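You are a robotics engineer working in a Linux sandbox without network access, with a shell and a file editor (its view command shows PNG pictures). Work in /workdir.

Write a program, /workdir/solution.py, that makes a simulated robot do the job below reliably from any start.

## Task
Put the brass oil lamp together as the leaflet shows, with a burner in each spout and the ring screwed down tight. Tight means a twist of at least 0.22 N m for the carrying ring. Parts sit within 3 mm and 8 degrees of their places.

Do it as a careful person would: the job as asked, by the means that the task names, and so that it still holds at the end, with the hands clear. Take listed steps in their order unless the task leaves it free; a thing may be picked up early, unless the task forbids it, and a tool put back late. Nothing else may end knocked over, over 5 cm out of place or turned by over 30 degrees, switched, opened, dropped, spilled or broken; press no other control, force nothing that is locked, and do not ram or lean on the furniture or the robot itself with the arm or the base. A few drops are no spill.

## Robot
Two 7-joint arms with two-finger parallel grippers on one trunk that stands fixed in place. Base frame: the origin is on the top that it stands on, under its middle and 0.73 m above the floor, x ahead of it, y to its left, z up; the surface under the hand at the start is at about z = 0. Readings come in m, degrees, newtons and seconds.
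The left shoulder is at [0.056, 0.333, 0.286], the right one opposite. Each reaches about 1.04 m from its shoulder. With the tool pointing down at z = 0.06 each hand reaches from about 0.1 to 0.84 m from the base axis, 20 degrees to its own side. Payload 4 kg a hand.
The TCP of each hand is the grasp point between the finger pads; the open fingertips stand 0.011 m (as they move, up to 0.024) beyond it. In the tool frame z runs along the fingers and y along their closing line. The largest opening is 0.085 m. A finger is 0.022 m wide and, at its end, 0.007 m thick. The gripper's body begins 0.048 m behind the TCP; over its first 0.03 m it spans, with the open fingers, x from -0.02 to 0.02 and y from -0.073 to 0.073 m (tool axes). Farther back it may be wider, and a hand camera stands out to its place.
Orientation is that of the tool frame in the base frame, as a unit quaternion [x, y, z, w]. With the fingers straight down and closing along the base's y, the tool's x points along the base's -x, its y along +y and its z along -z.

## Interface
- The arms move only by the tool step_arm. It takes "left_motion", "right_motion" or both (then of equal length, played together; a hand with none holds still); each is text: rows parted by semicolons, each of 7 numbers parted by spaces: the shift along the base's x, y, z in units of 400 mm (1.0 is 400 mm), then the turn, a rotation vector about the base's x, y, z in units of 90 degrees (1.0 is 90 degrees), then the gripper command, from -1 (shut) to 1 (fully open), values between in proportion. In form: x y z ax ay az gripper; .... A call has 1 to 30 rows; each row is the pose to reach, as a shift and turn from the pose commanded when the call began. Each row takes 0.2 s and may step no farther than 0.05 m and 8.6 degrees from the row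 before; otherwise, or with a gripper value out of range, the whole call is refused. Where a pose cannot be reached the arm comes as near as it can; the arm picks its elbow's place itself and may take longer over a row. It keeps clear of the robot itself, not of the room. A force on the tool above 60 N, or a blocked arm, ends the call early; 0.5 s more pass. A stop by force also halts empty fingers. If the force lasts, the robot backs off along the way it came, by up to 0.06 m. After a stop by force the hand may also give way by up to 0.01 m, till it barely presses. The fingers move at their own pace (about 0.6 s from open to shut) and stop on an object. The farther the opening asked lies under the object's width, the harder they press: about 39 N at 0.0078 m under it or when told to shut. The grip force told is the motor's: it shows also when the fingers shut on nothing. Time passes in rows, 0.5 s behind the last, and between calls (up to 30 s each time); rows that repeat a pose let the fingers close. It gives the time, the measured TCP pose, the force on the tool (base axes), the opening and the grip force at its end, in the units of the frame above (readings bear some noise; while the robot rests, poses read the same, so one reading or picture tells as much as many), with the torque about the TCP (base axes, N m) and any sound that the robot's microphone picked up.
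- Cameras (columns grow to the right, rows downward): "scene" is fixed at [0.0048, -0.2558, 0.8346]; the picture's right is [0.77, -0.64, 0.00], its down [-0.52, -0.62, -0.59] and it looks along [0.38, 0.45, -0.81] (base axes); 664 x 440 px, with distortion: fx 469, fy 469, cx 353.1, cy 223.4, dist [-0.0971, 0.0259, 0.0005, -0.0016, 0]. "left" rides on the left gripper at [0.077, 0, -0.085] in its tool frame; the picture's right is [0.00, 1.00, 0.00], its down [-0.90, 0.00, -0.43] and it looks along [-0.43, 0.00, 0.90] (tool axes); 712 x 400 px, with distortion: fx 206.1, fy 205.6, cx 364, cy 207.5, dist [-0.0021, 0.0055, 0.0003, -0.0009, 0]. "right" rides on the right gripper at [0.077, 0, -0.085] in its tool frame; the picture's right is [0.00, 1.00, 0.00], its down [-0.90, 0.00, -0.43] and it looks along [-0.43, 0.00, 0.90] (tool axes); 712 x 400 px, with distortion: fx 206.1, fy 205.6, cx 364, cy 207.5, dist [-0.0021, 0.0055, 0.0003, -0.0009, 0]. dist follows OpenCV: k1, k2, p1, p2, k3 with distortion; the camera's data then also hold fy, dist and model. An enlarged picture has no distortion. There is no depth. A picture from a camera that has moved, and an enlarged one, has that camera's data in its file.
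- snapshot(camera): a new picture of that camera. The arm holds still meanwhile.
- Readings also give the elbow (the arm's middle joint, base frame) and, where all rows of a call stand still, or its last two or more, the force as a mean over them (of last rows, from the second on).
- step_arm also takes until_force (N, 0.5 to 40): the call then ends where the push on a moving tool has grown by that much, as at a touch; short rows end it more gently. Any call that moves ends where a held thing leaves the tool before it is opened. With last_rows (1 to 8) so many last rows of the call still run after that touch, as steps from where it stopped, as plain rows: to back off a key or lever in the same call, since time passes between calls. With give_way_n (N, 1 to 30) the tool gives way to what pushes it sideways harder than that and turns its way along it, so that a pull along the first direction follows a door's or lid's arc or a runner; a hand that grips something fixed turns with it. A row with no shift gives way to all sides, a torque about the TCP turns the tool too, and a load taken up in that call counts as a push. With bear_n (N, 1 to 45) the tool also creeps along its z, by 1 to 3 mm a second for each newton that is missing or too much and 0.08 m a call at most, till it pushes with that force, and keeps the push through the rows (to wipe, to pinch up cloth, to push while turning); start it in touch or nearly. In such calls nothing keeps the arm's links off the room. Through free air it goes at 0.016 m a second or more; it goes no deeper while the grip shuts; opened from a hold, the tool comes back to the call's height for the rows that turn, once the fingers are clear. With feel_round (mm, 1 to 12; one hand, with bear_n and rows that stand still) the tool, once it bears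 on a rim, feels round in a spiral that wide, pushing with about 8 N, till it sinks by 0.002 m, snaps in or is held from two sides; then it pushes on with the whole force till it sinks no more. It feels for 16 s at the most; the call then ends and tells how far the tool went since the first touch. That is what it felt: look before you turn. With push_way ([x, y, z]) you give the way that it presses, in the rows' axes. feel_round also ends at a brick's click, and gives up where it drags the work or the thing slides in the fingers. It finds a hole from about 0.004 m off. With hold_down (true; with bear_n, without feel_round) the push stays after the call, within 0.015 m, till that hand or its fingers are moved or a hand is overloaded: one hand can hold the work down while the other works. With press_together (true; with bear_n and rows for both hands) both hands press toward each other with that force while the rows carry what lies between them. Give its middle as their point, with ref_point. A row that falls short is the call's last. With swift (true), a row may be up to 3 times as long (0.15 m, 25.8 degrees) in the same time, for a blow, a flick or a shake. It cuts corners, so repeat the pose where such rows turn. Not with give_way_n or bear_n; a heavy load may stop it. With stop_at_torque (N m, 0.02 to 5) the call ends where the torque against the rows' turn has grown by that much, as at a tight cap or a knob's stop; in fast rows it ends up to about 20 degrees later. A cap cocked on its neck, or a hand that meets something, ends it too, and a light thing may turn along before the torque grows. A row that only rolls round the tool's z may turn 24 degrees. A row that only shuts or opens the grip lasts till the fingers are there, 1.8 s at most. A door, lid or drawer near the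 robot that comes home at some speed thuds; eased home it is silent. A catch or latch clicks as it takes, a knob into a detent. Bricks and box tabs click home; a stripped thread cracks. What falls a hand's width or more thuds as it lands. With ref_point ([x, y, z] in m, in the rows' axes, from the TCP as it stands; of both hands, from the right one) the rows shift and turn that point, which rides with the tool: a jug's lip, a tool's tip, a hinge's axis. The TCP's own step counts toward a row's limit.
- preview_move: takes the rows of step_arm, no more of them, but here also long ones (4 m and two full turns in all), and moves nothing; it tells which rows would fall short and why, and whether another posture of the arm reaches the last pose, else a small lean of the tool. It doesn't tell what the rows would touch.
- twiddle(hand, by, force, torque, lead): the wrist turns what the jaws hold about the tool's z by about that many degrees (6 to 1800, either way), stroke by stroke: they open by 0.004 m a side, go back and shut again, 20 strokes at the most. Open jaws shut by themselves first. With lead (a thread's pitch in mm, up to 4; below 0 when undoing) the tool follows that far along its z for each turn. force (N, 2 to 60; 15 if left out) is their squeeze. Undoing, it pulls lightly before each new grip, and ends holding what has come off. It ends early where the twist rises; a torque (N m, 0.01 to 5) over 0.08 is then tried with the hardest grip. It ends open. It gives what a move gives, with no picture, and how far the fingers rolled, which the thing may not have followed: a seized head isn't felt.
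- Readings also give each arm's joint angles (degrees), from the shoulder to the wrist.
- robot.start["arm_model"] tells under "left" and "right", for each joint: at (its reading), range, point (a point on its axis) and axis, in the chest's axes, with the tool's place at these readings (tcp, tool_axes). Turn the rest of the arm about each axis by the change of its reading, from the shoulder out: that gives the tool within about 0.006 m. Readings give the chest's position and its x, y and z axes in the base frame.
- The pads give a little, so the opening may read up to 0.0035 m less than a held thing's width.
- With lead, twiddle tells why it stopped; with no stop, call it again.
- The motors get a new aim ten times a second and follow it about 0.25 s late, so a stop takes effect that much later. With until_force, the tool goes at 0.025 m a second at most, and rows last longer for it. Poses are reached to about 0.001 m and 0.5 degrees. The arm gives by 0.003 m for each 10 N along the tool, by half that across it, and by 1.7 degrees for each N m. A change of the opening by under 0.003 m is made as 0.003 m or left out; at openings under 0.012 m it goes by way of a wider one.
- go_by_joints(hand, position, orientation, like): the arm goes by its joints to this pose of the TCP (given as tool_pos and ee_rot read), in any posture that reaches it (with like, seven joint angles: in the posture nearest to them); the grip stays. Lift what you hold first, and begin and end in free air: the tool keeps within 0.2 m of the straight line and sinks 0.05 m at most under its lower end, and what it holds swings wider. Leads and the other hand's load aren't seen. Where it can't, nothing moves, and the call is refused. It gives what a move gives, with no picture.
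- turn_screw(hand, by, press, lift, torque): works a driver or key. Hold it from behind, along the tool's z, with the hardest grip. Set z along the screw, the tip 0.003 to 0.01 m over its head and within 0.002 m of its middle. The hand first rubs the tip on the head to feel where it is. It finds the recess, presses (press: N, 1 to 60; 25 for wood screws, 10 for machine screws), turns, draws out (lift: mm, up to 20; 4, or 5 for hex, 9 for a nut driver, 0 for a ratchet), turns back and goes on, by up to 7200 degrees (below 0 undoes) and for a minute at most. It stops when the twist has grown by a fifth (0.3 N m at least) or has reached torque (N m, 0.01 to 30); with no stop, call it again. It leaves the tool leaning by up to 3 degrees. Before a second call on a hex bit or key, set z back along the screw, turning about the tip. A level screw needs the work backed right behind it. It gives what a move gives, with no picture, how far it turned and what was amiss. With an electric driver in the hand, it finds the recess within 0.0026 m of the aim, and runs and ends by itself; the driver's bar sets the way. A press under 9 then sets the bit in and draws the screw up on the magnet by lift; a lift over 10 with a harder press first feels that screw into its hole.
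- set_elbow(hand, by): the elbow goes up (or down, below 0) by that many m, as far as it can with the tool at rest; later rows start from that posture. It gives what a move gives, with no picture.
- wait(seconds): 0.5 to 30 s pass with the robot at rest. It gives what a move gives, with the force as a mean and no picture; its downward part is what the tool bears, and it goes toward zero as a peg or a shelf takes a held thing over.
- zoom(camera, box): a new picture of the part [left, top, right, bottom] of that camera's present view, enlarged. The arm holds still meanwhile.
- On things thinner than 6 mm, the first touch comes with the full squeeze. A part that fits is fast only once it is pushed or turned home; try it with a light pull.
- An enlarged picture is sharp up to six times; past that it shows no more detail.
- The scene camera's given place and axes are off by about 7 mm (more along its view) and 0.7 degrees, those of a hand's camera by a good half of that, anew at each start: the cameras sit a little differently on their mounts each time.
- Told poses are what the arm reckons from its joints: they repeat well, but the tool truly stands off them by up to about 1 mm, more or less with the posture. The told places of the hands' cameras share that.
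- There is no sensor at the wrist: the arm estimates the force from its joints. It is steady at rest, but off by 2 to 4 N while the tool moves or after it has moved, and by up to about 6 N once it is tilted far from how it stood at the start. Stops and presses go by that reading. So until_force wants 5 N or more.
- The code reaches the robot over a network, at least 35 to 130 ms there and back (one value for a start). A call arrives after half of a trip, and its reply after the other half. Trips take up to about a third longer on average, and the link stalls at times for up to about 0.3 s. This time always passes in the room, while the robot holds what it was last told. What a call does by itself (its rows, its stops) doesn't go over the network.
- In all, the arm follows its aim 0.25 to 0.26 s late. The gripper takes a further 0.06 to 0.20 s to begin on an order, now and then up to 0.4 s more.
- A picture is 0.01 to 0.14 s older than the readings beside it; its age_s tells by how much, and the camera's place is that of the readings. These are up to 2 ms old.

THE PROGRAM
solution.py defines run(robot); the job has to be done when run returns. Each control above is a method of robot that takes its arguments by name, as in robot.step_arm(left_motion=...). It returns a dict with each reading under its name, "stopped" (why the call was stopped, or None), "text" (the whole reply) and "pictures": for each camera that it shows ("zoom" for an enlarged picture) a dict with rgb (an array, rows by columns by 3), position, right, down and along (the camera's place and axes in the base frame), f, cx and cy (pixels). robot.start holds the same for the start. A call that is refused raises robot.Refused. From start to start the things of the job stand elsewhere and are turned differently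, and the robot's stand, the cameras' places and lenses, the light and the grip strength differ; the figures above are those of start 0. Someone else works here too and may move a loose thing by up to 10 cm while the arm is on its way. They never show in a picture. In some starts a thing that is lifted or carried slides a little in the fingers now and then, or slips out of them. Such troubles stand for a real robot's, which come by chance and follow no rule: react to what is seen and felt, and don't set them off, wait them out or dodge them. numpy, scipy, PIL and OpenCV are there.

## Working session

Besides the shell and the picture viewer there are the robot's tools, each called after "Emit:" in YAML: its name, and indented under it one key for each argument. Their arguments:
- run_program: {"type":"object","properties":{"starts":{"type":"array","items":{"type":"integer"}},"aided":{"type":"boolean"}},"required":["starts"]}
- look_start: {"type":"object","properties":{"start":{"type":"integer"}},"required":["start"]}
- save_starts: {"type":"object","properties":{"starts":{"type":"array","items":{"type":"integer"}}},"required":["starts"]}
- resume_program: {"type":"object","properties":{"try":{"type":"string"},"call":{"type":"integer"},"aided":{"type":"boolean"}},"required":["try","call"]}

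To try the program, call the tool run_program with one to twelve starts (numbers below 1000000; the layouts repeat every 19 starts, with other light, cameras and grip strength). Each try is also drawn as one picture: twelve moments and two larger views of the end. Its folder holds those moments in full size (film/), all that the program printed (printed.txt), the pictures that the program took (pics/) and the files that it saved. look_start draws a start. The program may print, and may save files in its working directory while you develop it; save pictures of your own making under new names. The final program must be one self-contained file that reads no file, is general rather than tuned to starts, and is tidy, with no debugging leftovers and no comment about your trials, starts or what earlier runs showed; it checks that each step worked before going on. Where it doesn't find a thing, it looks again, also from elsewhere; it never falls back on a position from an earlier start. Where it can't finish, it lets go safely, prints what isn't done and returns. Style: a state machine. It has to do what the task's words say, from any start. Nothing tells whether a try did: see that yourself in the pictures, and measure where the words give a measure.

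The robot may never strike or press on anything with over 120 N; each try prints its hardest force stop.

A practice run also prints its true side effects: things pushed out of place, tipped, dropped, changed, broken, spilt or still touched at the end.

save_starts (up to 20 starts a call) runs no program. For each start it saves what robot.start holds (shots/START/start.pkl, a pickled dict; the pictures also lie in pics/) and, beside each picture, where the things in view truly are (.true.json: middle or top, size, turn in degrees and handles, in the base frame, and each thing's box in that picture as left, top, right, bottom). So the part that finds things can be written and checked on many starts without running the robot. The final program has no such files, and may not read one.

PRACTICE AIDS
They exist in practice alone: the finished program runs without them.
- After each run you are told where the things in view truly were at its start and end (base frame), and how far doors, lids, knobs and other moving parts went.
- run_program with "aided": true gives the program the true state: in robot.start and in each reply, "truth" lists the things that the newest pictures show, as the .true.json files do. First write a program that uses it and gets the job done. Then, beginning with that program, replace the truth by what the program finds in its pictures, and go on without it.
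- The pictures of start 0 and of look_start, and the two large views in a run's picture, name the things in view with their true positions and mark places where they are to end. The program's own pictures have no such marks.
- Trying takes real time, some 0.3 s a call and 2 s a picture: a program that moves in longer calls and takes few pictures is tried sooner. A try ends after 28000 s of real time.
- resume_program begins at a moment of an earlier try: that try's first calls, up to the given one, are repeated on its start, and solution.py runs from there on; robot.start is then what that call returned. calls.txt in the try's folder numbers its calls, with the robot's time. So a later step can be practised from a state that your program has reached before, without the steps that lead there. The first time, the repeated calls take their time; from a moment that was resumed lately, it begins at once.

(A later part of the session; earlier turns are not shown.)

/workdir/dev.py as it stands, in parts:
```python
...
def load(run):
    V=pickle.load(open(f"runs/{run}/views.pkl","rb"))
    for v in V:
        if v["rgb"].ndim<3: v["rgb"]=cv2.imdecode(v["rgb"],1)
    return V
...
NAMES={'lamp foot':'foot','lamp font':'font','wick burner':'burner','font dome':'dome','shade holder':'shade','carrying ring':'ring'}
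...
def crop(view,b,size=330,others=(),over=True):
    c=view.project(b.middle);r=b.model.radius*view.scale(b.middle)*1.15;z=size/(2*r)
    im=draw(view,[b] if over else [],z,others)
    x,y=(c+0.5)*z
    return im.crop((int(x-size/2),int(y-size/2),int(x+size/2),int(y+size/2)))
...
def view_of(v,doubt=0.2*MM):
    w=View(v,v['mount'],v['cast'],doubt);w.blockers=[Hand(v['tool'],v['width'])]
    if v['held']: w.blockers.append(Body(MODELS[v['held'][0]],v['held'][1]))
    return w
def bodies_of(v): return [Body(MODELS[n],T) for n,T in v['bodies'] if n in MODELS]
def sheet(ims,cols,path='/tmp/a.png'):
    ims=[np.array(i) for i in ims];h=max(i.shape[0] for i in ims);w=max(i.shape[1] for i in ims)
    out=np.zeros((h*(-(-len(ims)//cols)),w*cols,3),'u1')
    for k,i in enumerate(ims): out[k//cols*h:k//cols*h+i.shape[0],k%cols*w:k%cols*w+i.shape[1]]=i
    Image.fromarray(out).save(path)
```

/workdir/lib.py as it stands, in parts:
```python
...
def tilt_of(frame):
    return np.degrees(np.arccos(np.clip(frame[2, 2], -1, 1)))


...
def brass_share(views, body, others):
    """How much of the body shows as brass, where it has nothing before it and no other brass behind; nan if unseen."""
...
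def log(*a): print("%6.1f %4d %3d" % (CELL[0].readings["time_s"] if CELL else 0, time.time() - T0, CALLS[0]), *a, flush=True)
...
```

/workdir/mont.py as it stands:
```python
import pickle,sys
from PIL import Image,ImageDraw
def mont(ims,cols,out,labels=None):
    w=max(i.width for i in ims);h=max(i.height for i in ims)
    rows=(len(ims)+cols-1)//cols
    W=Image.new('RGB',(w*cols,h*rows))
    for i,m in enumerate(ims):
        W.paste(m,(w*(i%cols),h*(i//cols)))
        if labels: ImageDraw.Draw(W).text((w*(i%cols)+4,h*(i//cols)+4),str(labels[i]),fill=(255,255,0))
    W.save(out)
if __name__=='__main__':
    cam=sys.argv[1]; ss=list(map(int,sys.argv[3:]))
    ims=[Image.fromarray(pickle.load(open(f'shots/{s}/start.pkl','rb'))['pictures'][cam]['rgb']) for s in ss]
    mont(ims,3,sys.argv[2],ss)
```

Emit:
run_program:
  starts: [1,2,3,6,7,8,10,11]
  aided: true

```text
start 1: the program ran to its end; ended at 554 s after 337 calls; force stops 0; side effects: none; picture: runs/030_start1/film.png
truly, at the start (base frame, m): lamp foot middle [0.355, -0.141, 0.111], turned -131.0 degrees; lamp font middle [0.352, 0.16, 0.025], turned -166.0 degrees; wick burner middle [0.285, -0.308, 0.023], turned -90.0 degrees; wick burner middle [0.167, -0.327, 0.017], turned 121.0 degrees; wick burner middle [0.34, -0.308, 0.023], turned -90.0 degrees; wick burner middle [0.34, -0.36, 0.023], turned -90.0 degrees; font dome middle [0.479, 0.161, 0.028], turned 121.0 degrees; shade holder middle [0.373, -0.491, 0.024], turned 162.0 degrees; carrying ring middle [0.441, -0.341, 0.024], turned 129.0 degrees; lamp leaflet middle [0.606, -0.15, 0.133], turned -90.0 degrees; pegged board middle [0.385, 0.06, 0.013], turned -90.0 degrees; burner board middle [0.385, -0.36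, 0.013], turned -90.0 degrees
truly, at the end (base frame, m): lamp foot middle [0.355, -0.141, 0.111], turned -131.0 degrees; lamp font middle [0.355, -0.141, 0.123], turned -150.0 degrees; wick burner middle [0.285, -0.308, 0.023], turned -90.0 degrees; wick burner middle [0.167, -0.327, 0.017], turned 121.0 degrees; wick burner middle [0.34, -0.308, 0.023], turned -90.0 degrees; wick burner middle [0.34, -0.36, 0.023], turned -90.0 degrees; font dome middle [0.48, 0.16, 0.027], turned 121.0 degrees; shade holder middle [0.373, -0.491, 0.024], turned 162.0 degrees; carrying ring middle [0.441, -0.341, 0.024], turned 129.0 degrees
end t=554 mounted=1 tight=False troubles=['choose: no free pose for the right arm', 'choose: no free pose for the right arm', 'choose: the burner has been moved', 'choose: the shade holder has been moved', 'choose: the shade holder has been moved', 'choose: the shade holder has been moved', 'choose: the shade holder has been moved', 'choose: the burner has been moved']

start 2: the program ran to its end; ended at 378 s after 239 calls; force stops 0; side effects: none; picture: runs/030_start2/film.png
truly, at the start (base frame, m): lamp foot middle [0.348, -0.068, 0.111], turned -5.0 degrees; lamp font middle [0.288, 0.137, 0.039], turned 75.0 degrees; wick burner middle [0.283, -0.15, 0.008], turned -180.0 degrees; wick burner middle [0.19, -0.251, 0.017], turned 168.0 degrees; wick burner middle [0.356, -0.152, 0.008], turned 2.0 degrees; wick burner middle [0.309, -0.393, 0.017], turned -163.0 degrees; font dome middle [0.427, 0.192, 0.036], turned 150.0 degrees; shade holder middle [0.434, -0.334, 0.04], turned -103.0 degrees; carrying ring middle [0.312, -0.233, 0.024], turned 25.0 degrees; lamp leaflet middle [0.604, -0.042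, 0.133], turned -89.0 degrees; burner board middle [0.387, -0.257, 0.013], turned -89.0 degrees; pegged board middle [0.378, 0.163, 0.013], turned -89.0 degrees
truly, at the end (base frame, m): lamp foot middle [0.348, -0.068, 0.111], turned -5.0 degrees; lamp font middle [0.348, -0.069, 0.123], turned 127.0 degrees; wick burner middle [0.283, -0.15, 0.008], turned -180.0 degrees; wick burner middle [0.19, -0.251, 0.017], turned 168.0 degrees; wick burner middle [0.185, -0.004, 0.008], turned 98.0 degrees; wick burner middle [0.309, -0.393, 0.017], turned -163.0 degrees; font dome middle [0.427, 0.192, 0.036], turned 150.0 degrees; shade holder middle [0.434, -0.334, 0.04], turned -103.0 degrees; carrying ring middle [0.312, -0.233, 0.024], turned 25.0 degrees
end t=377 mounted=1 tight=False troubles=['aim: no free route for the right arm', 'survey: the right arm did not arrive: out of reach', 'survey: the right arm did not arrive: out of reach', 'survey: the right arm did not arrive: out of reach', 'survey: the right arm did not arrive: out of reach', 'survey: the right arm did not arrive: out of reach', 'survey: the right arm did not arrive: out of reach', 'survey: the right arm did not arrive: out of reach']

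start 3: the program ran to its end; ended at 722 s after 437 calls; force stops 0; side effects: velon burner on the floor; velon burner on the floor; picture: runs/030_start3/film.png
truly, at the start (base frame, m): lamp foot middle [0.337, 0.121, 0.111], turned -79.0 degrees; lamp font middle [0.249, 0.415, 0.025], turned -160.0 degrees; wick burner middle [0.335, -0.001, 0.008], turned -178.0 degrees; wick burner middle [0.171, -0.128, 0.017], turned -118.0 degrees; wick burner middle [0.213, 0.008, 0.008], turned 11.0 degrees; wick burner middle [0.29, -0.11, 0.023], turned -90.0 degrees; font dome middle [0.453, 0.447, 0.016], turned -154.0 degrees; shade holder middle [0.372, -0.147, 0.04], turned 59.0 degrees; carrying ring middle [0.283, -0.203, 0.017], turned -168.0 degrees; pegged board middle [0.335, 0.31, 0.013], turned -90.0 degrees; lamp leaflet middle [0.556, 0.1, 0.133], turned -90.0 degrees; burner board middle [0.335, -0.11, 0.013], turned -90.0 degrees
truly, at the end (base frame, m): lamp foot middle [0.337, 0.121, 0.111], turned -79.0 degrees; lamp font middle [0.337, 0.121, 0.123], turned 165.0 degrees; wick burner middle [1.492, -1.144, -0.722], turned -125.0 degrees; wick burner middle [0.354, 0.185, 0.141], turned -68.0 degrees; wick burner middle [0.273, 0.139, 0.141], turned -84.0 degrees; font dome middle [0.453, 0.447, 0.016], turned -154.0 degrees; shade holder middle [0.372, -0.147, 0.04], turned 59.0 degrees; carrying ring middle [0.283, -0.204, 0.017], turned -168.0 degrees
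truly, parts that move: spinner lid turns from 0 (shut) to 100 (open) degrees: -0 at the start, -0 to -0 on the way, -0 at the end
solution.py:632: RuntimeWarning: overflow encountered in square
  total, count = total + (gap >= 0) / (1 + np.square(gap / tolerance)), count + (gap >= 0)
end t=722 mounted=3 tight=False troubles=['choose: the shade holder has been moved', 'aim: a part slipped out of the left hand', 'aim: no free route for the right arm', 'survey: a part slipped out of the right hand', 'choose: no burner is to be seen', 'choose: no burner is to be seen', 'choose: no burner is to be seen', 'choose: no burner is to be seen']

start 6: the program ran to its end; ended at 1065 s after 561 calls; force stops 0; side effects: none; picture: runs/030_start6/film.png
truly, at the start (base frame, m): lamp foot middle [0.378, 0.158, 0.111], turned 112.0 degrees; lamp font middle [0.368, 0.395, 0.039], turned -166.0 degrees; wick burner middle [0.28, 0.028, 0.017], turned 25.0 degrees; wick burner middle [0.224, -0.098, 0.017], turned -157.0 degrees; wick burner middle [0.336, 0.051, 0.008], turned 177.0 degrees; wick burner middle [0.34, -0.06, 0.023], turned -90.0 degrees; font dome middle [0.529, 0.427, 0.028], turned 58.0 degrees; shade holder middle [0.322, -0.177, 0.024], turned -178.0 degrees; carrying ring middle [0.389, -0.062, 0.024], turned -154.0 degrees; pegged board middle [0.385, 0.36, 0.013], turned -90.0 degrees; burner board middle [0.385, -0.06, 0.013], turned -90.0 degrees; lamp leaflet middle [0.606, 0.15, 0.133], turned -90.0 degrees
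truly, at the end (base frame, m): lamp foot middle [0.377, 0.159, 0.111], turned 112.0 degrees; lamp font middle [0.377, 0.159, 0.123], turned 174.0 degrees; wick burner middle [0.384, 0.224, 0.141], turned 48.0 degrees; wick burner middle [0.311, 0.166, 0.141], turned -87.0 degrees; wick burner middle [0.442, 0.152, 0.141], turned -141.0 degrees; wick burner middle [0.37, 0.093, 0.141], turned -37.0 degrees; font dome middle [0.377, 0.159, 0.166], turned 91.0 degrees; shade holder middle [0.377, 0.159, 0.21], turned -5.0 degrees; carrying ring middle [0.377, 0.159, 0.241], turned -16.0 degrees
end t=1064 mounted=8 tight=True troubles=['choose: the shade holder has been moved', 'aim: the right arm did not arrive: out of reach', 'aim: the right arm did not arrive: out of reach', 'survey: a part slipped out of the right hand']

start 7: the program ran to its end; ended at 629 s after 401 calls; force stops 0; side effects: none; picture: runs/030_start7/film.png
truly, at the start (base frame, m): lamp foot middle [0.36, -0.168, 0.111], turned -168.0 degrees; lamp font middle [0.271, 0.069, 0.039], turned -7.0 degrees; wick burner middle [0.285, -0.308, 0.023], turned -90.0 degrees; wick burner middle [0.136, -0.363, 0.017], turned -3.0 degrees; wick burner middle [0.379, -0.272, 0.017], turned 32.0 degrees; wick burner middle [0.308, -0.497, 0.017], turned 72.0 degrees; font dome middle [0.565, 0.145, 0.016], turned -71.0 degrees; shade holder middle [0.429, -0.432, 0.04], turned 138.0 degrees; carrying ring middle [0.309, -0.375, 0.024], turned -88.0 degrees; lamp leaflet middle [0.606, -0.15, 0.133], turned -90.0 degrees; burner board middle [0.385, -0.36, 0.013], turned -90.0 degrees; pegged board middle [0.385, 0.06, 0.013], turned -90.0 degrees
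truly, at the end (base frame, m): lamp foot middle [0.36, -0.168, 0.111], turned -168.0 degrees; lamp font middle [0.36, -0.168, 0.123], turned -23.0 degrees; wick burner middle [0.285, -0.308, 0.023], turned -90.0 degrees; wick burner middle [0.136, -0.363, 0.017], turned -3.0 degrees; wick burner middle [0.299, -0.142, 0.141], turned 81.0 degrees; wick burner middle [0.386, -0.107, 0.141], turned 113.0 degrees; font dome middle [0.565, 0.145, 0.016], turned -71.0 degrees; shade holder middle [0.429, -0.374, 0.04], turned 140.0 degrees; carrying ring middle [0.309, -0.375, 0.024], turned -88.0 degrees
end t=629 mounted=3 tight=False troubles=['choose: the burner has been moved', 'choose: the burner has been moved', 'choose: no free pose for the right arm', 'choose: the burner has been moved', 'choose: no free pose for the right arm', 'choose: the burner has been moved', 'choose: the burner has been moved', 'choose: the burner has been moved']

start 8: the program ran to its end; ended at 969 s after 530 calls; force stops 0; side effects: none; picture: runs/030_start8/film.png
truly, at the start (base frame, m): lamp foot middle [0.379, -0.13, 0.111], turned 112.0 degrees; lamp font middle [0.296, 0.099, 0.039], turned -127.0 degrees; wick burner middle [0.285, -0.308, 0.023], turned -90.0 degrees; wick burner middle [0.173, -0.368, 0.017], turned 58.0 degrees; wick burner middle [0.281, -0.259, 0.008], turned 1.0 degrees; wick burner middle [0.343, -0.524, 0.017], turned 140.0 degrees; font dome middle [0.502, 0.118, 0.036], turned -119.0 degrees; shade holder middle [0.486, -0.472, 0.022], turned -133.0 degrees; carrying ring middle [0.309, -0.364, 0.024], turned 111.0 degrees; burner board middle [0.385, -0.36, 0.013], turned -90.0 degrees; lamp leaflet middle [0.606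, -0.15, 0.133], turned -90.0 degrees; pegged board middle [0.385, 0.06, 0.013], turned -90.0 degrees
truly, at the end (base frame, m): lamp foot middle [0.379, -0.13, 0.111], turned 112.0 degrees; lamp font middle [0.379, -0.13, 0.123], turned -90.0 degrees; wick burner middle [0.378, -0.196, 0.141], turned -136.0 degrees; wick burner middle [0.444, -0.131, 0.141], turned -162.0 degrees; wick burner middle [0.379, -0.065, 0.141], turned -53.0 degrees; wick burner middle [0.313, -0.13, 0.141], turned -142.0 degrees; font dome middle [0.378, -0.13, 0.166], turned -162.0 degrees; shade holder middle [0.379, -0.13, 0.21], turned -1.0 degrees; carrying ring middle [0.379, -0.13, 0.241], turned 150.0 degrees
end t=969 mounted=8 tight=True troubles=['choose: the shade holder has been moved', 'choose: the shade holder has been moved', 'pick: the dome is not where it was']

start 10: the program ran to its end; ended at 755 s after 474 calls; force stops 0; side effects: none; picture: runs/030_start10/film.png
truly, at the start (base frame, m): lamp foot middle [0.405, -0.082, 0.111], turned -88.0 degrees; lamp font middle [0.322, 0.132, 0.039], turned -32.0 degrees; wick burner middle [0.285, -0.208, 0.023], turned -90.0 degrees; wick burner middle [0.18, -0.307, 0.017], turned 128.0 degrees; wick burner middle [0.235, -0.185, 0.008], turned -89.0 degrees; wick burner middle [0.34, -0.26, 0.023], turned -90.0 degrees; font dome middle [0.521, 0.256, 0.028], turned -180.0 degrees; shade holder middle [0.445, -0.26, 0.04], turned -90.0 degrees; carrying ring middle [0.361, -0.349, 0.015], turned -106.0 degrees; lamp leaflet middle [0.606, -0.05, 0.133], turned -90.0 degrees; burner board middle [0.385, -0.26, 0.013], turned -90.0 degrees; pegged board middle [0.385, 0.16, 0.013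], turned -90.0 degrees
truly, at the end (base frame, m): lamp foot middle [0.405, -0.082, 0.111], turned -88.0 degrees; lamp font middle [0.404, -0.082, 0.123], turned 31.0 degrees; wick burner middle [0.462, -0.049, 0.141], turned -131.0 degrees; wick burner middle [0.18, -0.307, 0.017], turned 128.0 degrees; wick burner middle [0.235, -0.185, 0.008], turned -89.0 degrees; wick burner middle [0.37, -0.025, 0.141], turned -63.0 degrees; font dome middle [0.521, 0.257, 0.028], turned -180.0 degrees; shade holder middle [0.445, -0.26, 0.04], turned -90.0 degrees; carrying ring middle [0.361, -0.349, 0.015], turned -106.0 degrees
end t=755 mounted=4 tight=False troubles=['set_down: a part slipped out of the left hand', 'pick: the burner has been moved', 'pick: the burner has been moved', 'pick: the burner has been moved', 'pick: the burner has been moved', 'pick: the burner has been moved', 'pick: no free route for the left arm', 'pick: the burner has been moved']

start 11: the program ran to its end; ended at 1241 s after 672 calls; force stops 0; side effects: velon burner is still touched; picture: runs/030_start11/film.png
truly, at the start (base frame, m): lamp foot middle [0.404, 0.143, 0.111], turned -20.0 degrees; lamp font middle [0.297, 0.419, 0.039], turned 71.0 degrees; wick burner middle [0.251, 0.021, 0.017], turned 139.0 degrees; wick burner middle [0.185, -0.024, 0.017], turned -45.0 degrees; wick burner middle [0.32, 0.062, 0.008], turned -171.0 degrees; wick burner middle [0.3, -0.201, 0.017], turned 51.0 degrees; font dome middle [0.45, 0.319, 0.036], turned -23.0 degrees; shade holder middle [0.405, -0.035, 0.04], turned 79.0 degrees; carrying ring middle [0.435, -0.171, 0.008], turned -149.0 degrees; burner board middle [0.385, -0.06, 0.013], turned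 -90.0 degrees; lamp leaflet middle [0.606, 0.15, 0.133], turned -90.0 degrees; pegged board middle [0.385, 0.36, 0.013], turned -90.0 degrees
truly, at the end (base frame, m): lamp foot middle [0.405, 0.143, 0.111], turned -19.0 degrees; lamp font middle [0.404, 0.143, 0.123], turned 78.0 degrees; wick burner middle [0.418, 0.207, 0.141], turned -164.0 degrees; wick burner middle [0.048, 0.044, 0.023], turned -155.0 degrees; wick burner middle [0.371, 0.566, 0.008], turned 155.0 degrees; wick burner middle [0.469, 0.129, 0.141], turned -135.0 degrees; font dome middle [0.405, 0.142, 0.166], turned -46.0 degrees; shade holder middle [0.404, 0.143, 0.21], turned 75.0 degrees; carrying ring middle [0.405, 0.143, 0.241], turned -15.0 degrees; burner board middle [0.384, -0.059, 0.013], turned -90.0 degrees
end t=1240 mounted=6 tight=True troubles=['check: a burner is not on the lamp; a burner is not on the lamp; a burner is not on the lamp', 'choose: the burner has been moved', 'aim: no free route for the right arm', 'choose: the burner is not where it was', 'pick: the burner is not where it was', 'aim: no free route for the right arm', 'survey: no free route for the right arm', 'survey: no free route for the right arm']
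```

```bash
cd /workdir; awk 'NR%8==1' /tmp/mon.txt | head -12; cat > t12.py <<'E'
from dev import *
import re,sys
ims=[]
for s in sys.argv[1:]:
    run='030_start'+s;V=load(run);seen=set()
    for l in open(f'runs/{run}/log.txt'):
        m=re.match(r'\s*([\d.]+).*TROUBLE the (.*) has been moved',l)
        if not m: continue
        v=[v for v in V if v['time']<=float(m[1])+0.01][-1];w=view_of(v);B=bodies_of(v)
        sh=[(brass_share([w],b,[o for o in B if o is not b]),k) for k,b in enumerate(B) if b.model.name==m[2]]
        share,k=min((x for x in sh if x[0]==x[0]),default=(9,sh[0][1]));b=B[k]
        t=min([t for t in v['truth'] if NAMES.get(t['name'])==m[2].split()[0]] or [dict(centre=[9,9,9],tilt=0)],key=lambda t:np.linalg.norm(t['centre']-b.middle))
        key=(m[2],tuple(np.round(b.middle*50)))
        if key in seen: continue
        seen.add(key)
        print(len(ims),s,m[1],m[2],'%.2f'%share,'off',(b.middle-t['centre'])*1e3,'tilt %.0f %.0f'%(tilt_of(b.pose),t['tilt']),'dist %.2f'%np.linalg.norm(w.eye-b.middle))
        a=crop(w,b,190);w.rgb=np.dstack([w.masks['brass']*200]*3);ims.append(np.concatenate([a,crop(w,b,190)],1))
sheet(ims,4)
E
python3 t12.py 1 3 6 7 8 10 11
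```

```text
03:18:21 318 0.70 1
03:22:21 2222 1.95 17
03:26:22 2293 1.11 17
03:30:22 1568 1.13 11
03:34:22 1029 0.21 7
03:38:22 731 0.33 6
03:42:23 687 0.29 3
0 1 300.2 burner 0.52 off [-1.7  -0.86  1.16] tilt 2 0 dist 0.47
1 1 354.2 shade holder 0.52 off [-1.78 -2.56  0.25] tilt 1 0 dist 0.43
2 3 257.0 shade holder 0.55 off [ 0.1  -0.12 -0.77] tilt 0 0 dist 0.37
3 6 251.7 shade holder 0.39 off [ 1.03 -0.84 -1.23] tilt 0 0 dist 0.35
4 7 162.9 burner 0.51 off [ 0.22 -1.06 -1.4 ] tilt 2 0 dist 0.35
5 7 219.1 burner 0.00 off [-0.12  0.06 -4.9 ] tilt 20 0 dist 0.48
6 7 456.9 burner 0.45 off [ 0.9  -0.36 -0.39] tilt 3 0 dist 0.44
7 8 253.9 shade holder 0.12 off [-0.82 -2.16 -2.17] tilt 77 77 dist 0.42
8 10 281.0 burner 0.46 off [ 0.13 -2.02 -0.32] tilt 13 0 dist 0.46
9 11 828.2 burner 0.00 off [ 1.65 -0.45  1.1 ] tilt 149 90 dist 0.26
```

View /tmp/a.png

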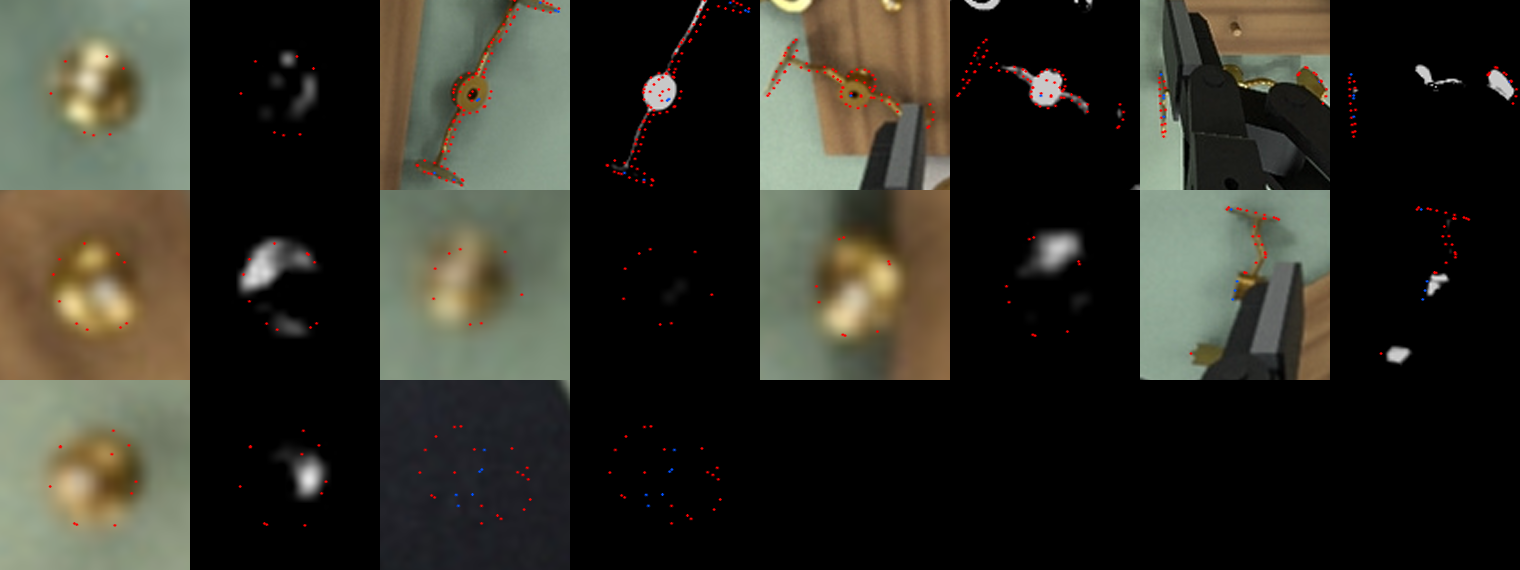

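```bash
cd /workdir; W=150 ./lg 030_start11 'travel|== PLAN|at grip|stopped: touch|refit|lamp \[|== SCREW|== RELEASE|== INSERT|== PICK|shut|found|  grip |lower|== AIM|== CHOOSE' | awk '$1>640 && $1<800' | cut -c1-140
```

```text
 640.4 769 346 in hand ring 0.88 [-0.15 0.25 -0.14] mm [0.13 0.22 0.03] deg 0.0076
 653.4 795 349 turned 200 total 200 z 280.0 wrist 78 [ 0.2 -1.8 11.3] [-0.22 0.17 -0.09] 0.008
 668.5 820 354 turned 200 total 400 z 279.4 wrist 95 [ 1.3 1.5 11.8] [-0.12 0.03 -0.12] 0.008
 682.8 843 359 turned 200 total 600 z 277.5 wrist 112 [ 0.2 -1.5 11.7] [-0.4 -0.07 -0.14] 0.008
 697.3 866 364 turned 183 total 783 z 276.0 wrist 114 [ 1.1 1. 13. ] [-0.06 0.11 -0.1 ] 0.0076
 711.6 891 369 turned 178 total 961 z 276.0 wrist 114 [ 0.7 -1.2 12.8] [ 0.15 0.08 -0.1 ] 0.0076
 726.1 917 374 turned 181 total 1142 z 275.3 wrist 114 [ 1.6 -0.1 11.3] [ 0.22 0.19 -0.16] 0.0076
 742.2 948 379 turned 179 total 1321 z 273.2 wrist 114 [ 1.3 0.2 11.2] [ 0.15 -0.06 -0.19] 0.0076
 755.1 970 384 stopped: stopped in row 21 (right hand): the torque grew by the amount asked; the commanded pose is now the measured one [405
 755.1 970 384 turned 131 total 1452 z 272.6 wrist 69 [1. 0.3 1.4] [ 0.07 0.02 -0.28] 0.0076
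 755.1 970 384 == TIGHTEN
 758.2 977 386 turned 2 total 1454 z 272.6 wrist 71 [-1.2 -4.5 19.3] [-0.03 0.03 0.25] 0.008
 759.1 979 387 turned 3 total 1457 z 272.6 wrist 74 [-0.7 -4.7 18.6] [0.04 0.24 0.21] 0.008
 760.1 981 388 turned 3 total 1460 z 272.5 wrist 76 [-0.2 -4.1 18.1] [-0.04 0.23 0.28] 0.008
 761.1 983 389 turned 3 total 1463 z 272.5 wrist 79 [-0.2 -3.6 17.9] [-0.15 0.19 0.32] 0.008
 765.4 986 391 == CHECK
 776.7 996 397 on lamp? font 0.97 0.98 [404.51 143.8 100.66] -12
 776.7 996 397 on lamp? burner 0.43 0.24 [470.02 129.47 124.54] -12
 776.7 996 397 on lamp? burner 0.86 0.91 [418.16 208.03 124.46] 78
 776.7 996 397 on lamp? burner 0.35 0.26 [338.7 157.36 124.32] 168
 776.7 996 397 on lamp? burner 0.38 0.14 [389.88 78.48 124.52] -102
 776.7 996 397 on lamp? dome 0.95 0.95 [404.79 143.09 146.37] 0
 776.7 997 397 on lamp? shade holder 0.94 0.95 [404.39 143.39 186.23] 75
 776.7 997 397 on lamp? ring 0.95 0.96 [405.08 143.66 210.34] 165
 776.7 997 397 TROUBLE a burner is not on the lamp; a burner is not on the lamp; a burner is not on the lamp
 776.7 997 397 == RECOVER
 779.9 998 398 == SURVEY
```

View /workdir/runs/030_start11/film.png

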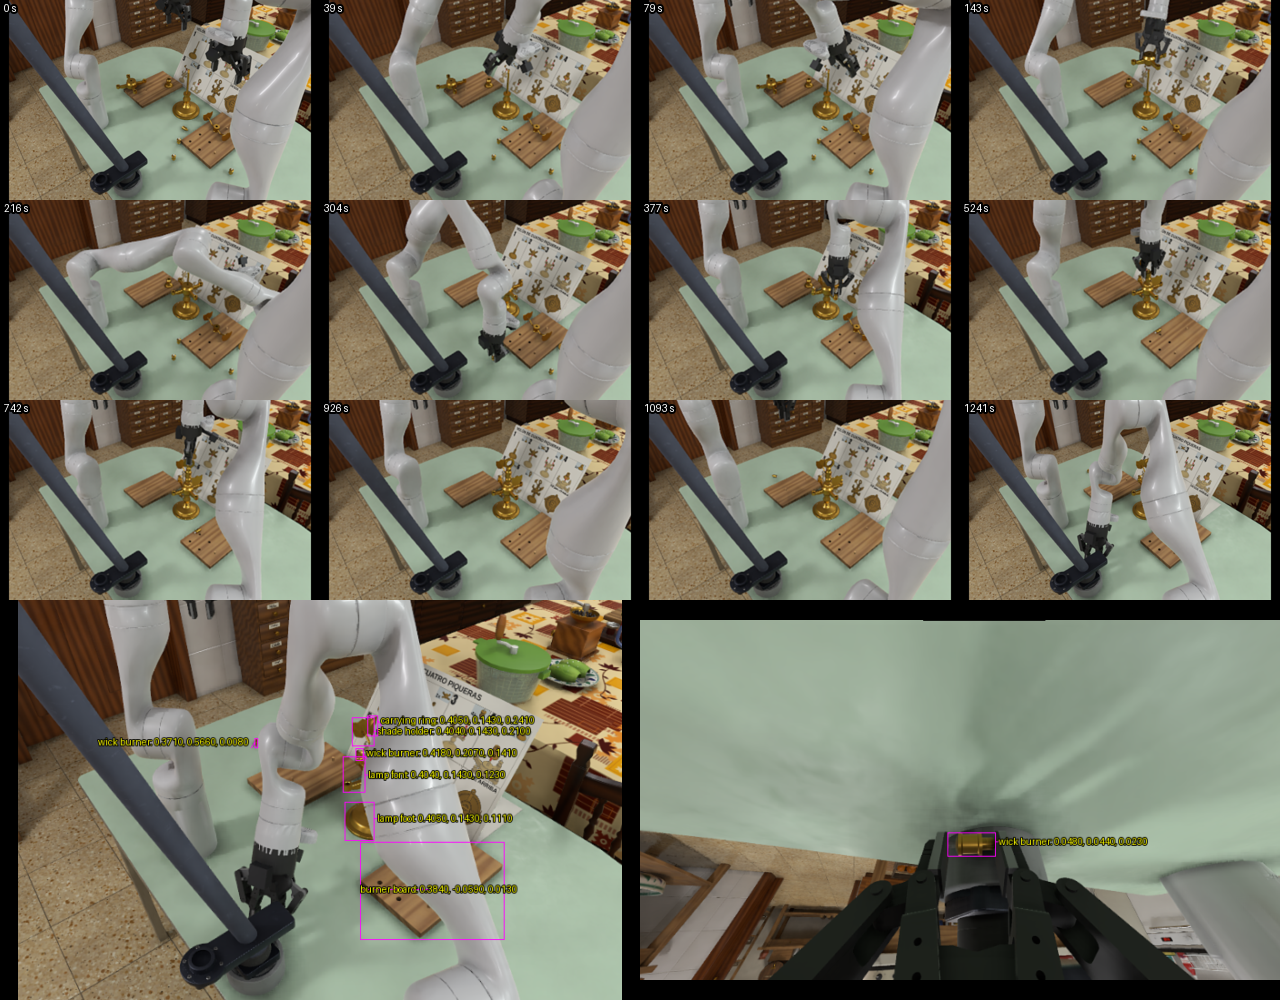

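```bash
cd /workdir; cat > tr.py <<'E'
import pickle,sys
V=pickle.load(open(f'runs/{sys.argv[1]}/views.pkl','rb'));key=sys.argv[2];t0,t1=map(float,sys.argv[3:5]);last=None
for k,v in enumerate(V):
    if not t0<=v['time']<=t1: continue
    s=' '.join('%s/%d'%(','.join('%d'%(c*1e3) for c in t['centre']),t['tilt']) for t in v['truth'] or [] if key in t['name'] and 'board' not in t['name'])
    if s!=last: print(k,v['time'],v['name'],v['hand'][0],'held' if v['held'] else '',s)
    last=s
E
python3 tr.py 030_start11 burner 440 800; W=150 ./lg 030_start11 'travel|== PLAN|at grip|stopped: touch|refit|lamp \[|== SCREW|== RELEASE|== INSERT|== PICK|found|  grip |== AIM|== CHOOSE' | awk '$1>440 && $1<650' | cut -c1-140
```

```text
91 441.4 CHOOSE l  419,207,141/0 340,159,141/0 468,128,141/0 389,79,141/0
105 526.3 RELEASE l  418,207,141/0 48,45,8/90 451,226,8/90 341,5,24/90
111 584.8 PICK r held 418,207,141/0 48,45,8/90 451,226,8/90 340,6,24/90
 446.9 512 265 inspect shade holder [(0.78), (0.78)] [404.92 -34.89 40.4 ] 0.3
 455.1 524 269 inspect shade holder [(0.8), (0.81)] [404.66 -34.7 40.47] 0.3
 455.1 528 269 plan shade holder True left 0.4 [404.43 143.3 187.19] 0
 479.4 547 279 shut 0.0248 43.4 [-0.4 2.2 0.5] [-0.61 0.68 0.05] mm [-0.01 -0.06 -0.17] deg
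 482.0 555 281 slip? 0.75 0.76 shown 0.2
 482.0 555 281 in hand shade holder 0.75 [-0.36 -0.11 -0.04] mm [ 0.03 -0.24 0.07] deg 0.0248
 482.0 555 281 seat cost 0.2 [404.43 143.3 187.19]
 497.1 575 289 in hand shade holder 0.81 [0.39 0.2 0.24] mm [-0.06 0.29 0.02] deg 0.0248
 502.5 582 291 lower 14.0 -> 21.1 [-0.16 -0.34] [-1. 0.8 0.5] [-0.05 -0.08 -0.05]
 521.0 622 292 stopped: stopped in row 2 (left hand): it sank and bears again, or is held from two sides; the commanded pose is now the meas
 521.0 622 292 felt -0.7275322750260049 [-0.2 -1.46] ['the left tool went since the first touch: [-0.0003, -0.0004, -0.0218]']
 522.4 625 293 lower -5.0 -> -0.7 [-0.2 -1.46] [0.5 1.1 1. ] [ 0.04 0.19 -0.03]
 526.3 629 296 seated shade holder 0.80 [ 0.08 -0.89 -0.24] 0.6 deg
 537.0 636 301 inspect ring [(0.97)] [ 435.9 -170. 8.34] 97.7
 537.0 675 301 plan ring False right 12.3 [ 420. -420. 0.] 0
 582.2 701 311 shut 0.0208 44.5 [ 1.2 -3. 3.2] [-1.07 0.15 -0.02] mm [ 0.02 -0.16 0.18] deg
 584.8 705 313 in hand ring 0.90 [ 0.99 -0.02 0.42] mm [ 0.11 -0.14 -0.07] deg 0.0208
 584.8 705 313 seat cost 3.3 [ 420. -420. 0.]
 591.2 714 317 in hand ring 0.93 [0.86 0.16 0.48] mm [ 0.02 -0.26 -0.02] deg 0.0208
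 594.8 718 319 lower -5.0 -> 1.7 [ 0.48 -0.02] [ 0.6 -0.7 1. ] [ 0.31 -0.05 0.03]
 608.7 729 327 inspect ring [(0.96)] [ 418.71 -418.81 31.4 ] 0.2
 608.7 729 327 plan ring True right 1.6 [404.33 143.35 210.77] 0
 620.6 739 335 shut 0.0076 43.2 [ 0.7 -0.6 0.6] [ 0.57 0.05 -0.05] mm [ 0.43 -0.11 -0.13] deg
 623.1 743 337 in hand ring 0.94 [-0.23 -0.3 -0.11] mm [-0.05 -0.28 -0.03] deg 0.0076
 623.1 743 337 seat cost 1.5 [404.33 143.35 210.77]
 640.4 769 346 in hand ring 0.88 [-0.15 0.25 -0.14] mm [0.13 0.22 0.03] deg 0.0076
 647.1 778 348 lower -2.0 -> 4.4 [ 0.73 -0.8 ] [1.5 0.1 0.4] [-0.02 0.09 -0.08]
```

```bash
cd /workdir; F='== PLAN|at grip|stopped: touch|refit|lamp \[|== SCREW|== RELEASE|== INSERT|found|== CHOOSE|on lamp|== RECOVER'; for a in "3 300 560" "10 150 290"; do set -- $a; echo "--- $1"; W=150 ./lg 030_start$1 "$F" | awk -v a=$2 -v b=$3 '$1>a && $1<b' | awk '/ grip /{g=$0;next} /plan /{print g} {print}' | cut -d' ' -f2,4- | cut -c1-130; done
```

```text
--- 3
302.9 149 travel left 6 0 [ -7.1 19.6 -55.6 70.4 16.5 98.1 -44.6] None
307.2 154 travel left 6 0 [-36.3 17.6 -49. 95.7 -3.7 90.8 -42.8] None
309.9 156 travel left 6 0 [ 3.2 40.7 -44.2 60.9 3.5 95.8 -71.6] None
314.4 158 travel left 16 0 [ 26.4 35. -72.5 86.8 29. 107.4 -10.4] None
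320.9 162 travel left 4 6 [ 32.1 51.9 -54.5 95.1 30.9 78.7 -36.5] None
326.1 166 travel left 11 5 [ 44.6 52.1 -65.4 113.5 50.5 80.5 -16.9] None
326.1 167 inspect burner [(0.44), (0.93)] [213.48 8.45 7.8 ] 89.9
326.1 167 grip burner 16 cost 5.1 left gap [2.45 3.31] [ 86. 0. 4. 4. 285. 88.] cover 0.87
326.1 167 plan burner True left 5.1 [353.9 185.45 124.16] 0
326.1 167 == PICK
340.2 172 travel left 33 6 [ 53.9 22.9 -13.1 126.6 11.5 27.3 -176.4] None
347.0 178 shut 0.015 41.7 [ 1. -0.3 1.6] [-0.17 0.02 0.41] mm [-0.05 0.35 -0.24] deg
349.5 180 in hand burner 0.89 [-0.63 -0.28 -0.45] mm [ 0. -0.17 -0. ] deg 0.015
349.5 180 == AIM
349.5 180 seat cost 1.7 [353.9 185.45 124.16]
355.2 181 stopped: stopped in row 23 (left hand): the held thing left the tool; the commanded pose is now the measured one [712.61
355.2 181 TROUBLE a part slipped out of the left hand
355.2 181 == SURVEY
359.0 182 travel left 13 0 [-2.3 -6.7 5.7 92. 0.6 94.6 7.8] None
362.0 187 travel left 7 0 [ 24.7 18.9 -10.6 63.1 3.4 98.2 -34.1] None
366.6 192 travel left 14 0 [-33.6 8.3 20.2 84.5 -2.7 87.7 8.6] None
369.8 194 travel right 6 0 [-30.4 -6.3 -18. 91.5 -1.9 94.7 12.3] None
372.9 199 travel right 7 0 [ 9.3 22.1 -37.3 62.8 13.3 99.1 -42.4] None
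376.7 204 travel right 5 0 [ 9.4 25.5 -36.4 82.6 -9. 83.7 -72.2] None
383.1 206 travel right 25 0 [ 44.3 35.4 -68.8 84.1 47.8 103.2 37.2] None
386.1 208 travel right 8 0 [ -6.9 42.5 -108.7 108.1 64.5 83.9 99.6] None
392.9 210 travel right 16 0 [-63. 65.2 -81. 104.1 67.4 75.9 53.4] None
397.4 212 travel right 16 0 [-60.8 51.7 -54.4 98.7 32.2 76.6 -35.5] None
397.4 213 inspect burner [(0.91)] [ 401.2 -437.07 6.1 ] 90.3
397.4 213 grip burner 16 cost 5.9 right gap [1.78 2.66] [-85. 1. 3. 4. 236. 207.] cover 0.71
397.4 213 plan burner True right 5.9 [318.78 58.21 123.41] 0
397.4 213 == PICK
405.7 215 travel right 9 0 [-51.6 32.7 -38.3 117. 23.1 40.1 -96.7] None
412.5 221 shut 0.015 42.4 [0.9 0.8 2. ] [ 0.49 -0.45 0.01] mm [0.25 0.06 0.33] deg
415.0 223 slip? 0.76 0.80 shown 0.2
415.0 223 in hand burner 0.76 [-0.41 0.86 -0.36] mm [-0. -0.34 -0.01] deg 0.015
415.0 223 == AIM
415.0 223 seat cost 1.2 [272.23 139.93 123.4 ]
415.0 223 TROUBLE no free route for the right arm
419.6 224 == SURVEY
423.4 225 travel right 13 0 [-61.2 -14.8 -41.4 94.1 -9.7 97. 19.9] None
426.7 230 travel right 6 0 [-10.1 18.9 -67.8 74.8 17.8 97.4 -54.1] None
429.8 235 stopped: stopped in row 9 (right hand): the held thing left the tool; the commanded pose is now the measured one [ 416.1
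429.8 235 TROUBLE a part slipped out of the right hand
430.6 236 == SURVEY
432.7 237 travel right 4 0 [-88. -5.2 -69.8 87.2 -5. 94.9 17.9] None
435.7 242 travel right 6 0 [-98.5 -21.3 -99.7 75.5 -21.2 100. -5.6] None
439.6 247 travel right 12 0 [-175.3 -26.5 -91.2 82.6 -26.8 95.6 36.9] out of reach
449.4 250 travel right 6 0 [-44.9 8.3 7. 84.2 -1.2 87.5 6.7] None
452.6 252 travel left 6 0 [-10. -2.8 -0.9 88.6 -0.1 94.5 9. ] None
455.4 257 travel left 6 0 [ 15.2 9.2 -20. 76.3 3.3 95. -34.5] None
459.4 262 travel left 6 0 [ -4.9 12.1 -6.8 96.7 -11.6 92.8 -30.4] None
462.0 264 travel left 6 0 [ 17.7 34.8 -11. 62.2 -14.5 97. -57.7] None
466.5 266 travel left 16 0 [ 40.8 22.8 -40.5 87.7 18. 100. 6.8] None
478.6 268 travel left 18 0 [-39. 8.5 13.9 83.9 -2. 88.1 8. ] None
484.9 271 travel right 15 7 [ 33.1 30.9 -37.3 119.4 15.4 61.3 -20.9] None
488.6 275 travel right 5 3 [ 16.4 27.2 -30.2 127. 8.5 53.5 -23.2] None
488.6 276 inspect burner [(0.84)] [ 170.73 -128.02 16.14] 0.2
488.6 276 grip burner 16 cost 2.8 left gap [4.26 4. ] [ 0. 1. 6. 1. 129. 30.] cover 0.83
488.6 276 plan burner True left 2.8 [354.13 185.28 124. ] 0
488.6 276 == PICK
494.8 277 travel right 14 0 [-44.5 8.5 7.5 83.9 -1.2 87.8 7.2] None
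503.9 281 travel left 22 7 [ 65.4 35.8 -16.1 98. 12.2 47.7 -153.4] None
510.8 287 shut 0.0157 42.1 [ 0.7 -0.8 1.8] [-0.37 -0.05 0.16] mm [ 0.43 -0.01 0.25] deg
513.4 289 in hand burner 0.87 [ 0.24 -0.47 0.2 ] mm [-0.12 0.1 0. ] deg 0.0157
513.4 289 == AIM
513.4 289 seat cost 0.2 [354.13 185.28 124. ]
519.2 292 travel left 13 4 [ 29.7 10.4 4.7 117.2 -1.4 52.1 -145.2] None
527.6 299 in hand burner 0.90 [-0.08 0.07 -0.05] mm [-0.05 0.12 0. ] deg 0.015
534.8 302 lower -5.0 -> -1.0 [0.25 0.01] [ 0.8 -0.3 2.8] [-0.09 0.06 0.02]
538.7 305 seated burner 0.87 [-0.03 0.26 -0.16] 0.0 deg
543.5 306 travel left 14 0 [-85.3 12.4 -43.9 82.7 8.3 88.4 -3. ] None
549.8 309 travel right 15 7 [ 27.2 36.9 -31.5 103.6 20.6 71.4 -9. ] None
554.3 313 travel right 9 3 [ 8.6 30.2 -20.5 115.8 -1.5 58. -27.4] None
554.3 314 inspect burner [(0.86)] [ 289.9 -109.84 22.04] 0.4
554.3 314 grip burner 16 cost 2.5 right gap [3.59 4.54] [ 9. 1. 5. -6. 168. 65.] cover 0.74
554.3 314 plan burner True right 2.5 [273.03 137.78 123.96] 0
554.3 314 == PICK
--- 10
153.1 84 == SURVEY
157.5 85 travel left 16 0 [-31.4 -5.7 -30.5 90.5 -2.8 94.4 0.7] None
160.4 90 travel left 6 0 [ 4.5 18.8 -48.6 69.6 13.8 97.5 -49.6] None
165.2 95 travel left 14 0 [-66.6 9.4 -19.3 83.5 3.1 87.6 2.4] None
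168.8 97 travel right 8 0 [ 46. -8.3 34.8 92.1 4.7 94.8 -11.3] None
171.7 102 travel right 6 0 [ 53.6 13.4 23.1 71.2 -5.1 96.4 -31.5] None
179.4 107 travel right 14 0 [-6.7 11.1 55. 85. -9. 89. 16.4] None
183.0 108 travel left 12 0 [ -2.1 39.4 -42.6 89.4 21.9 86.6 -15.8] None
186.9 112 travel left 6 3 [ 20.5 41.8 -43.6 85.7 14.4 84.8 -35.8] None
186.9 113 inspect font [(0.96)] [323.34 131.93 39.53] 0.0
186.9 113 grip font 52 cost 0.6 left gap [3.8 4.5] [ 27. 0. 11. 0. 182. -41.] cover 0.97
186.9 113 plan font True left 0.6 [404.44 -83.18 100.47] 0
186.9 113 == PICK
198.1 117 travel left 19 5 [-20. 74.4 -87.6 99.3 47.7 85.4 91.3] None
206.1 123 shut 0.0505 39.7 [-1.5 0.5 0.5] [-0.71 0.27 0.41] mm [ 0.1 -0.17 0.3 ] deg
208.7 125 in hand font 0.92 [ 0.01 0.25 -0.54] mm [-0.2 0.37 -0.02] deg 0.0505
208.7 125 == AIM
208.7 125 seat cost 0.6 [404.44 -83.18 100.47]
212.4 126 travel left 11 0 [ -3.8 47.1 -78.5 85.1 31.4 62. 34.3] None
221.5 133 in hand font 0.88 [ 0.16 0.05 -0.01] mm [ 0.08 0.06 -0.06] deg 0.0505
228.8 136 lower 100.0 -> 106.0 [-0.52 0.03] [ 0.5 -0.2 -1.7] [0.26 0.04 0.14]
239.8 137 felt 26.637957215704084 [0.21 0.37] ['the left tool went since the first touch: [0.0001, 0.0008, -0.0689]']
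241.6 138 lower 4.0 -> 3.4 [-0.19 0.37] [-1. 0.1 -1. ] [ 0.22 -0.24 0.14]
243.6 139 lower -5.0 -> -0.6 [-0.19 0.37] [-0.5 0. -1. ] [ 0.33 -0.15 0.1 ]
247.4 142 seated font 0.88 [-0.18 0.21 -0.71] 0.1 deg
253.7 143 travel left 24 0 [-87.9 13.1 -48. 82.8 9.7 88.3 -4.5] None
260.1 146 travel right 15 7 [ 50.8 26.1 5.7 122.8 4.4 55.5 11.5] None
264.4 150 travel right 6 4 [ 36.8 27.7 15.8 124.3 -4.1 53.8 12.1] None
264.4 151 inspect burner [(0.98)] [ 234.8 -185.8 8.73] 89.9
264.4 151 grip burner 16 cost 7.4 left gap [3.55 3.06] [-85. 1. 4. 4. 229. 4.] cover 0.85
264.4 151 plan burner True left 7.4 [462.22 -48.83 125.22] 0
264.4 151 == PICK
273.2 152 travel right 17 0 [-5.1 11.3 57.2 85.3 -9.5 88.6 17.2] None
281.0 155 TROUBLE the burner has been moved
282.0 156 == SURVEY
288.0 157 travel left 24 0 [-32.2 3.2 -35.5 83.3 2. 93.9 -2.8] None
```

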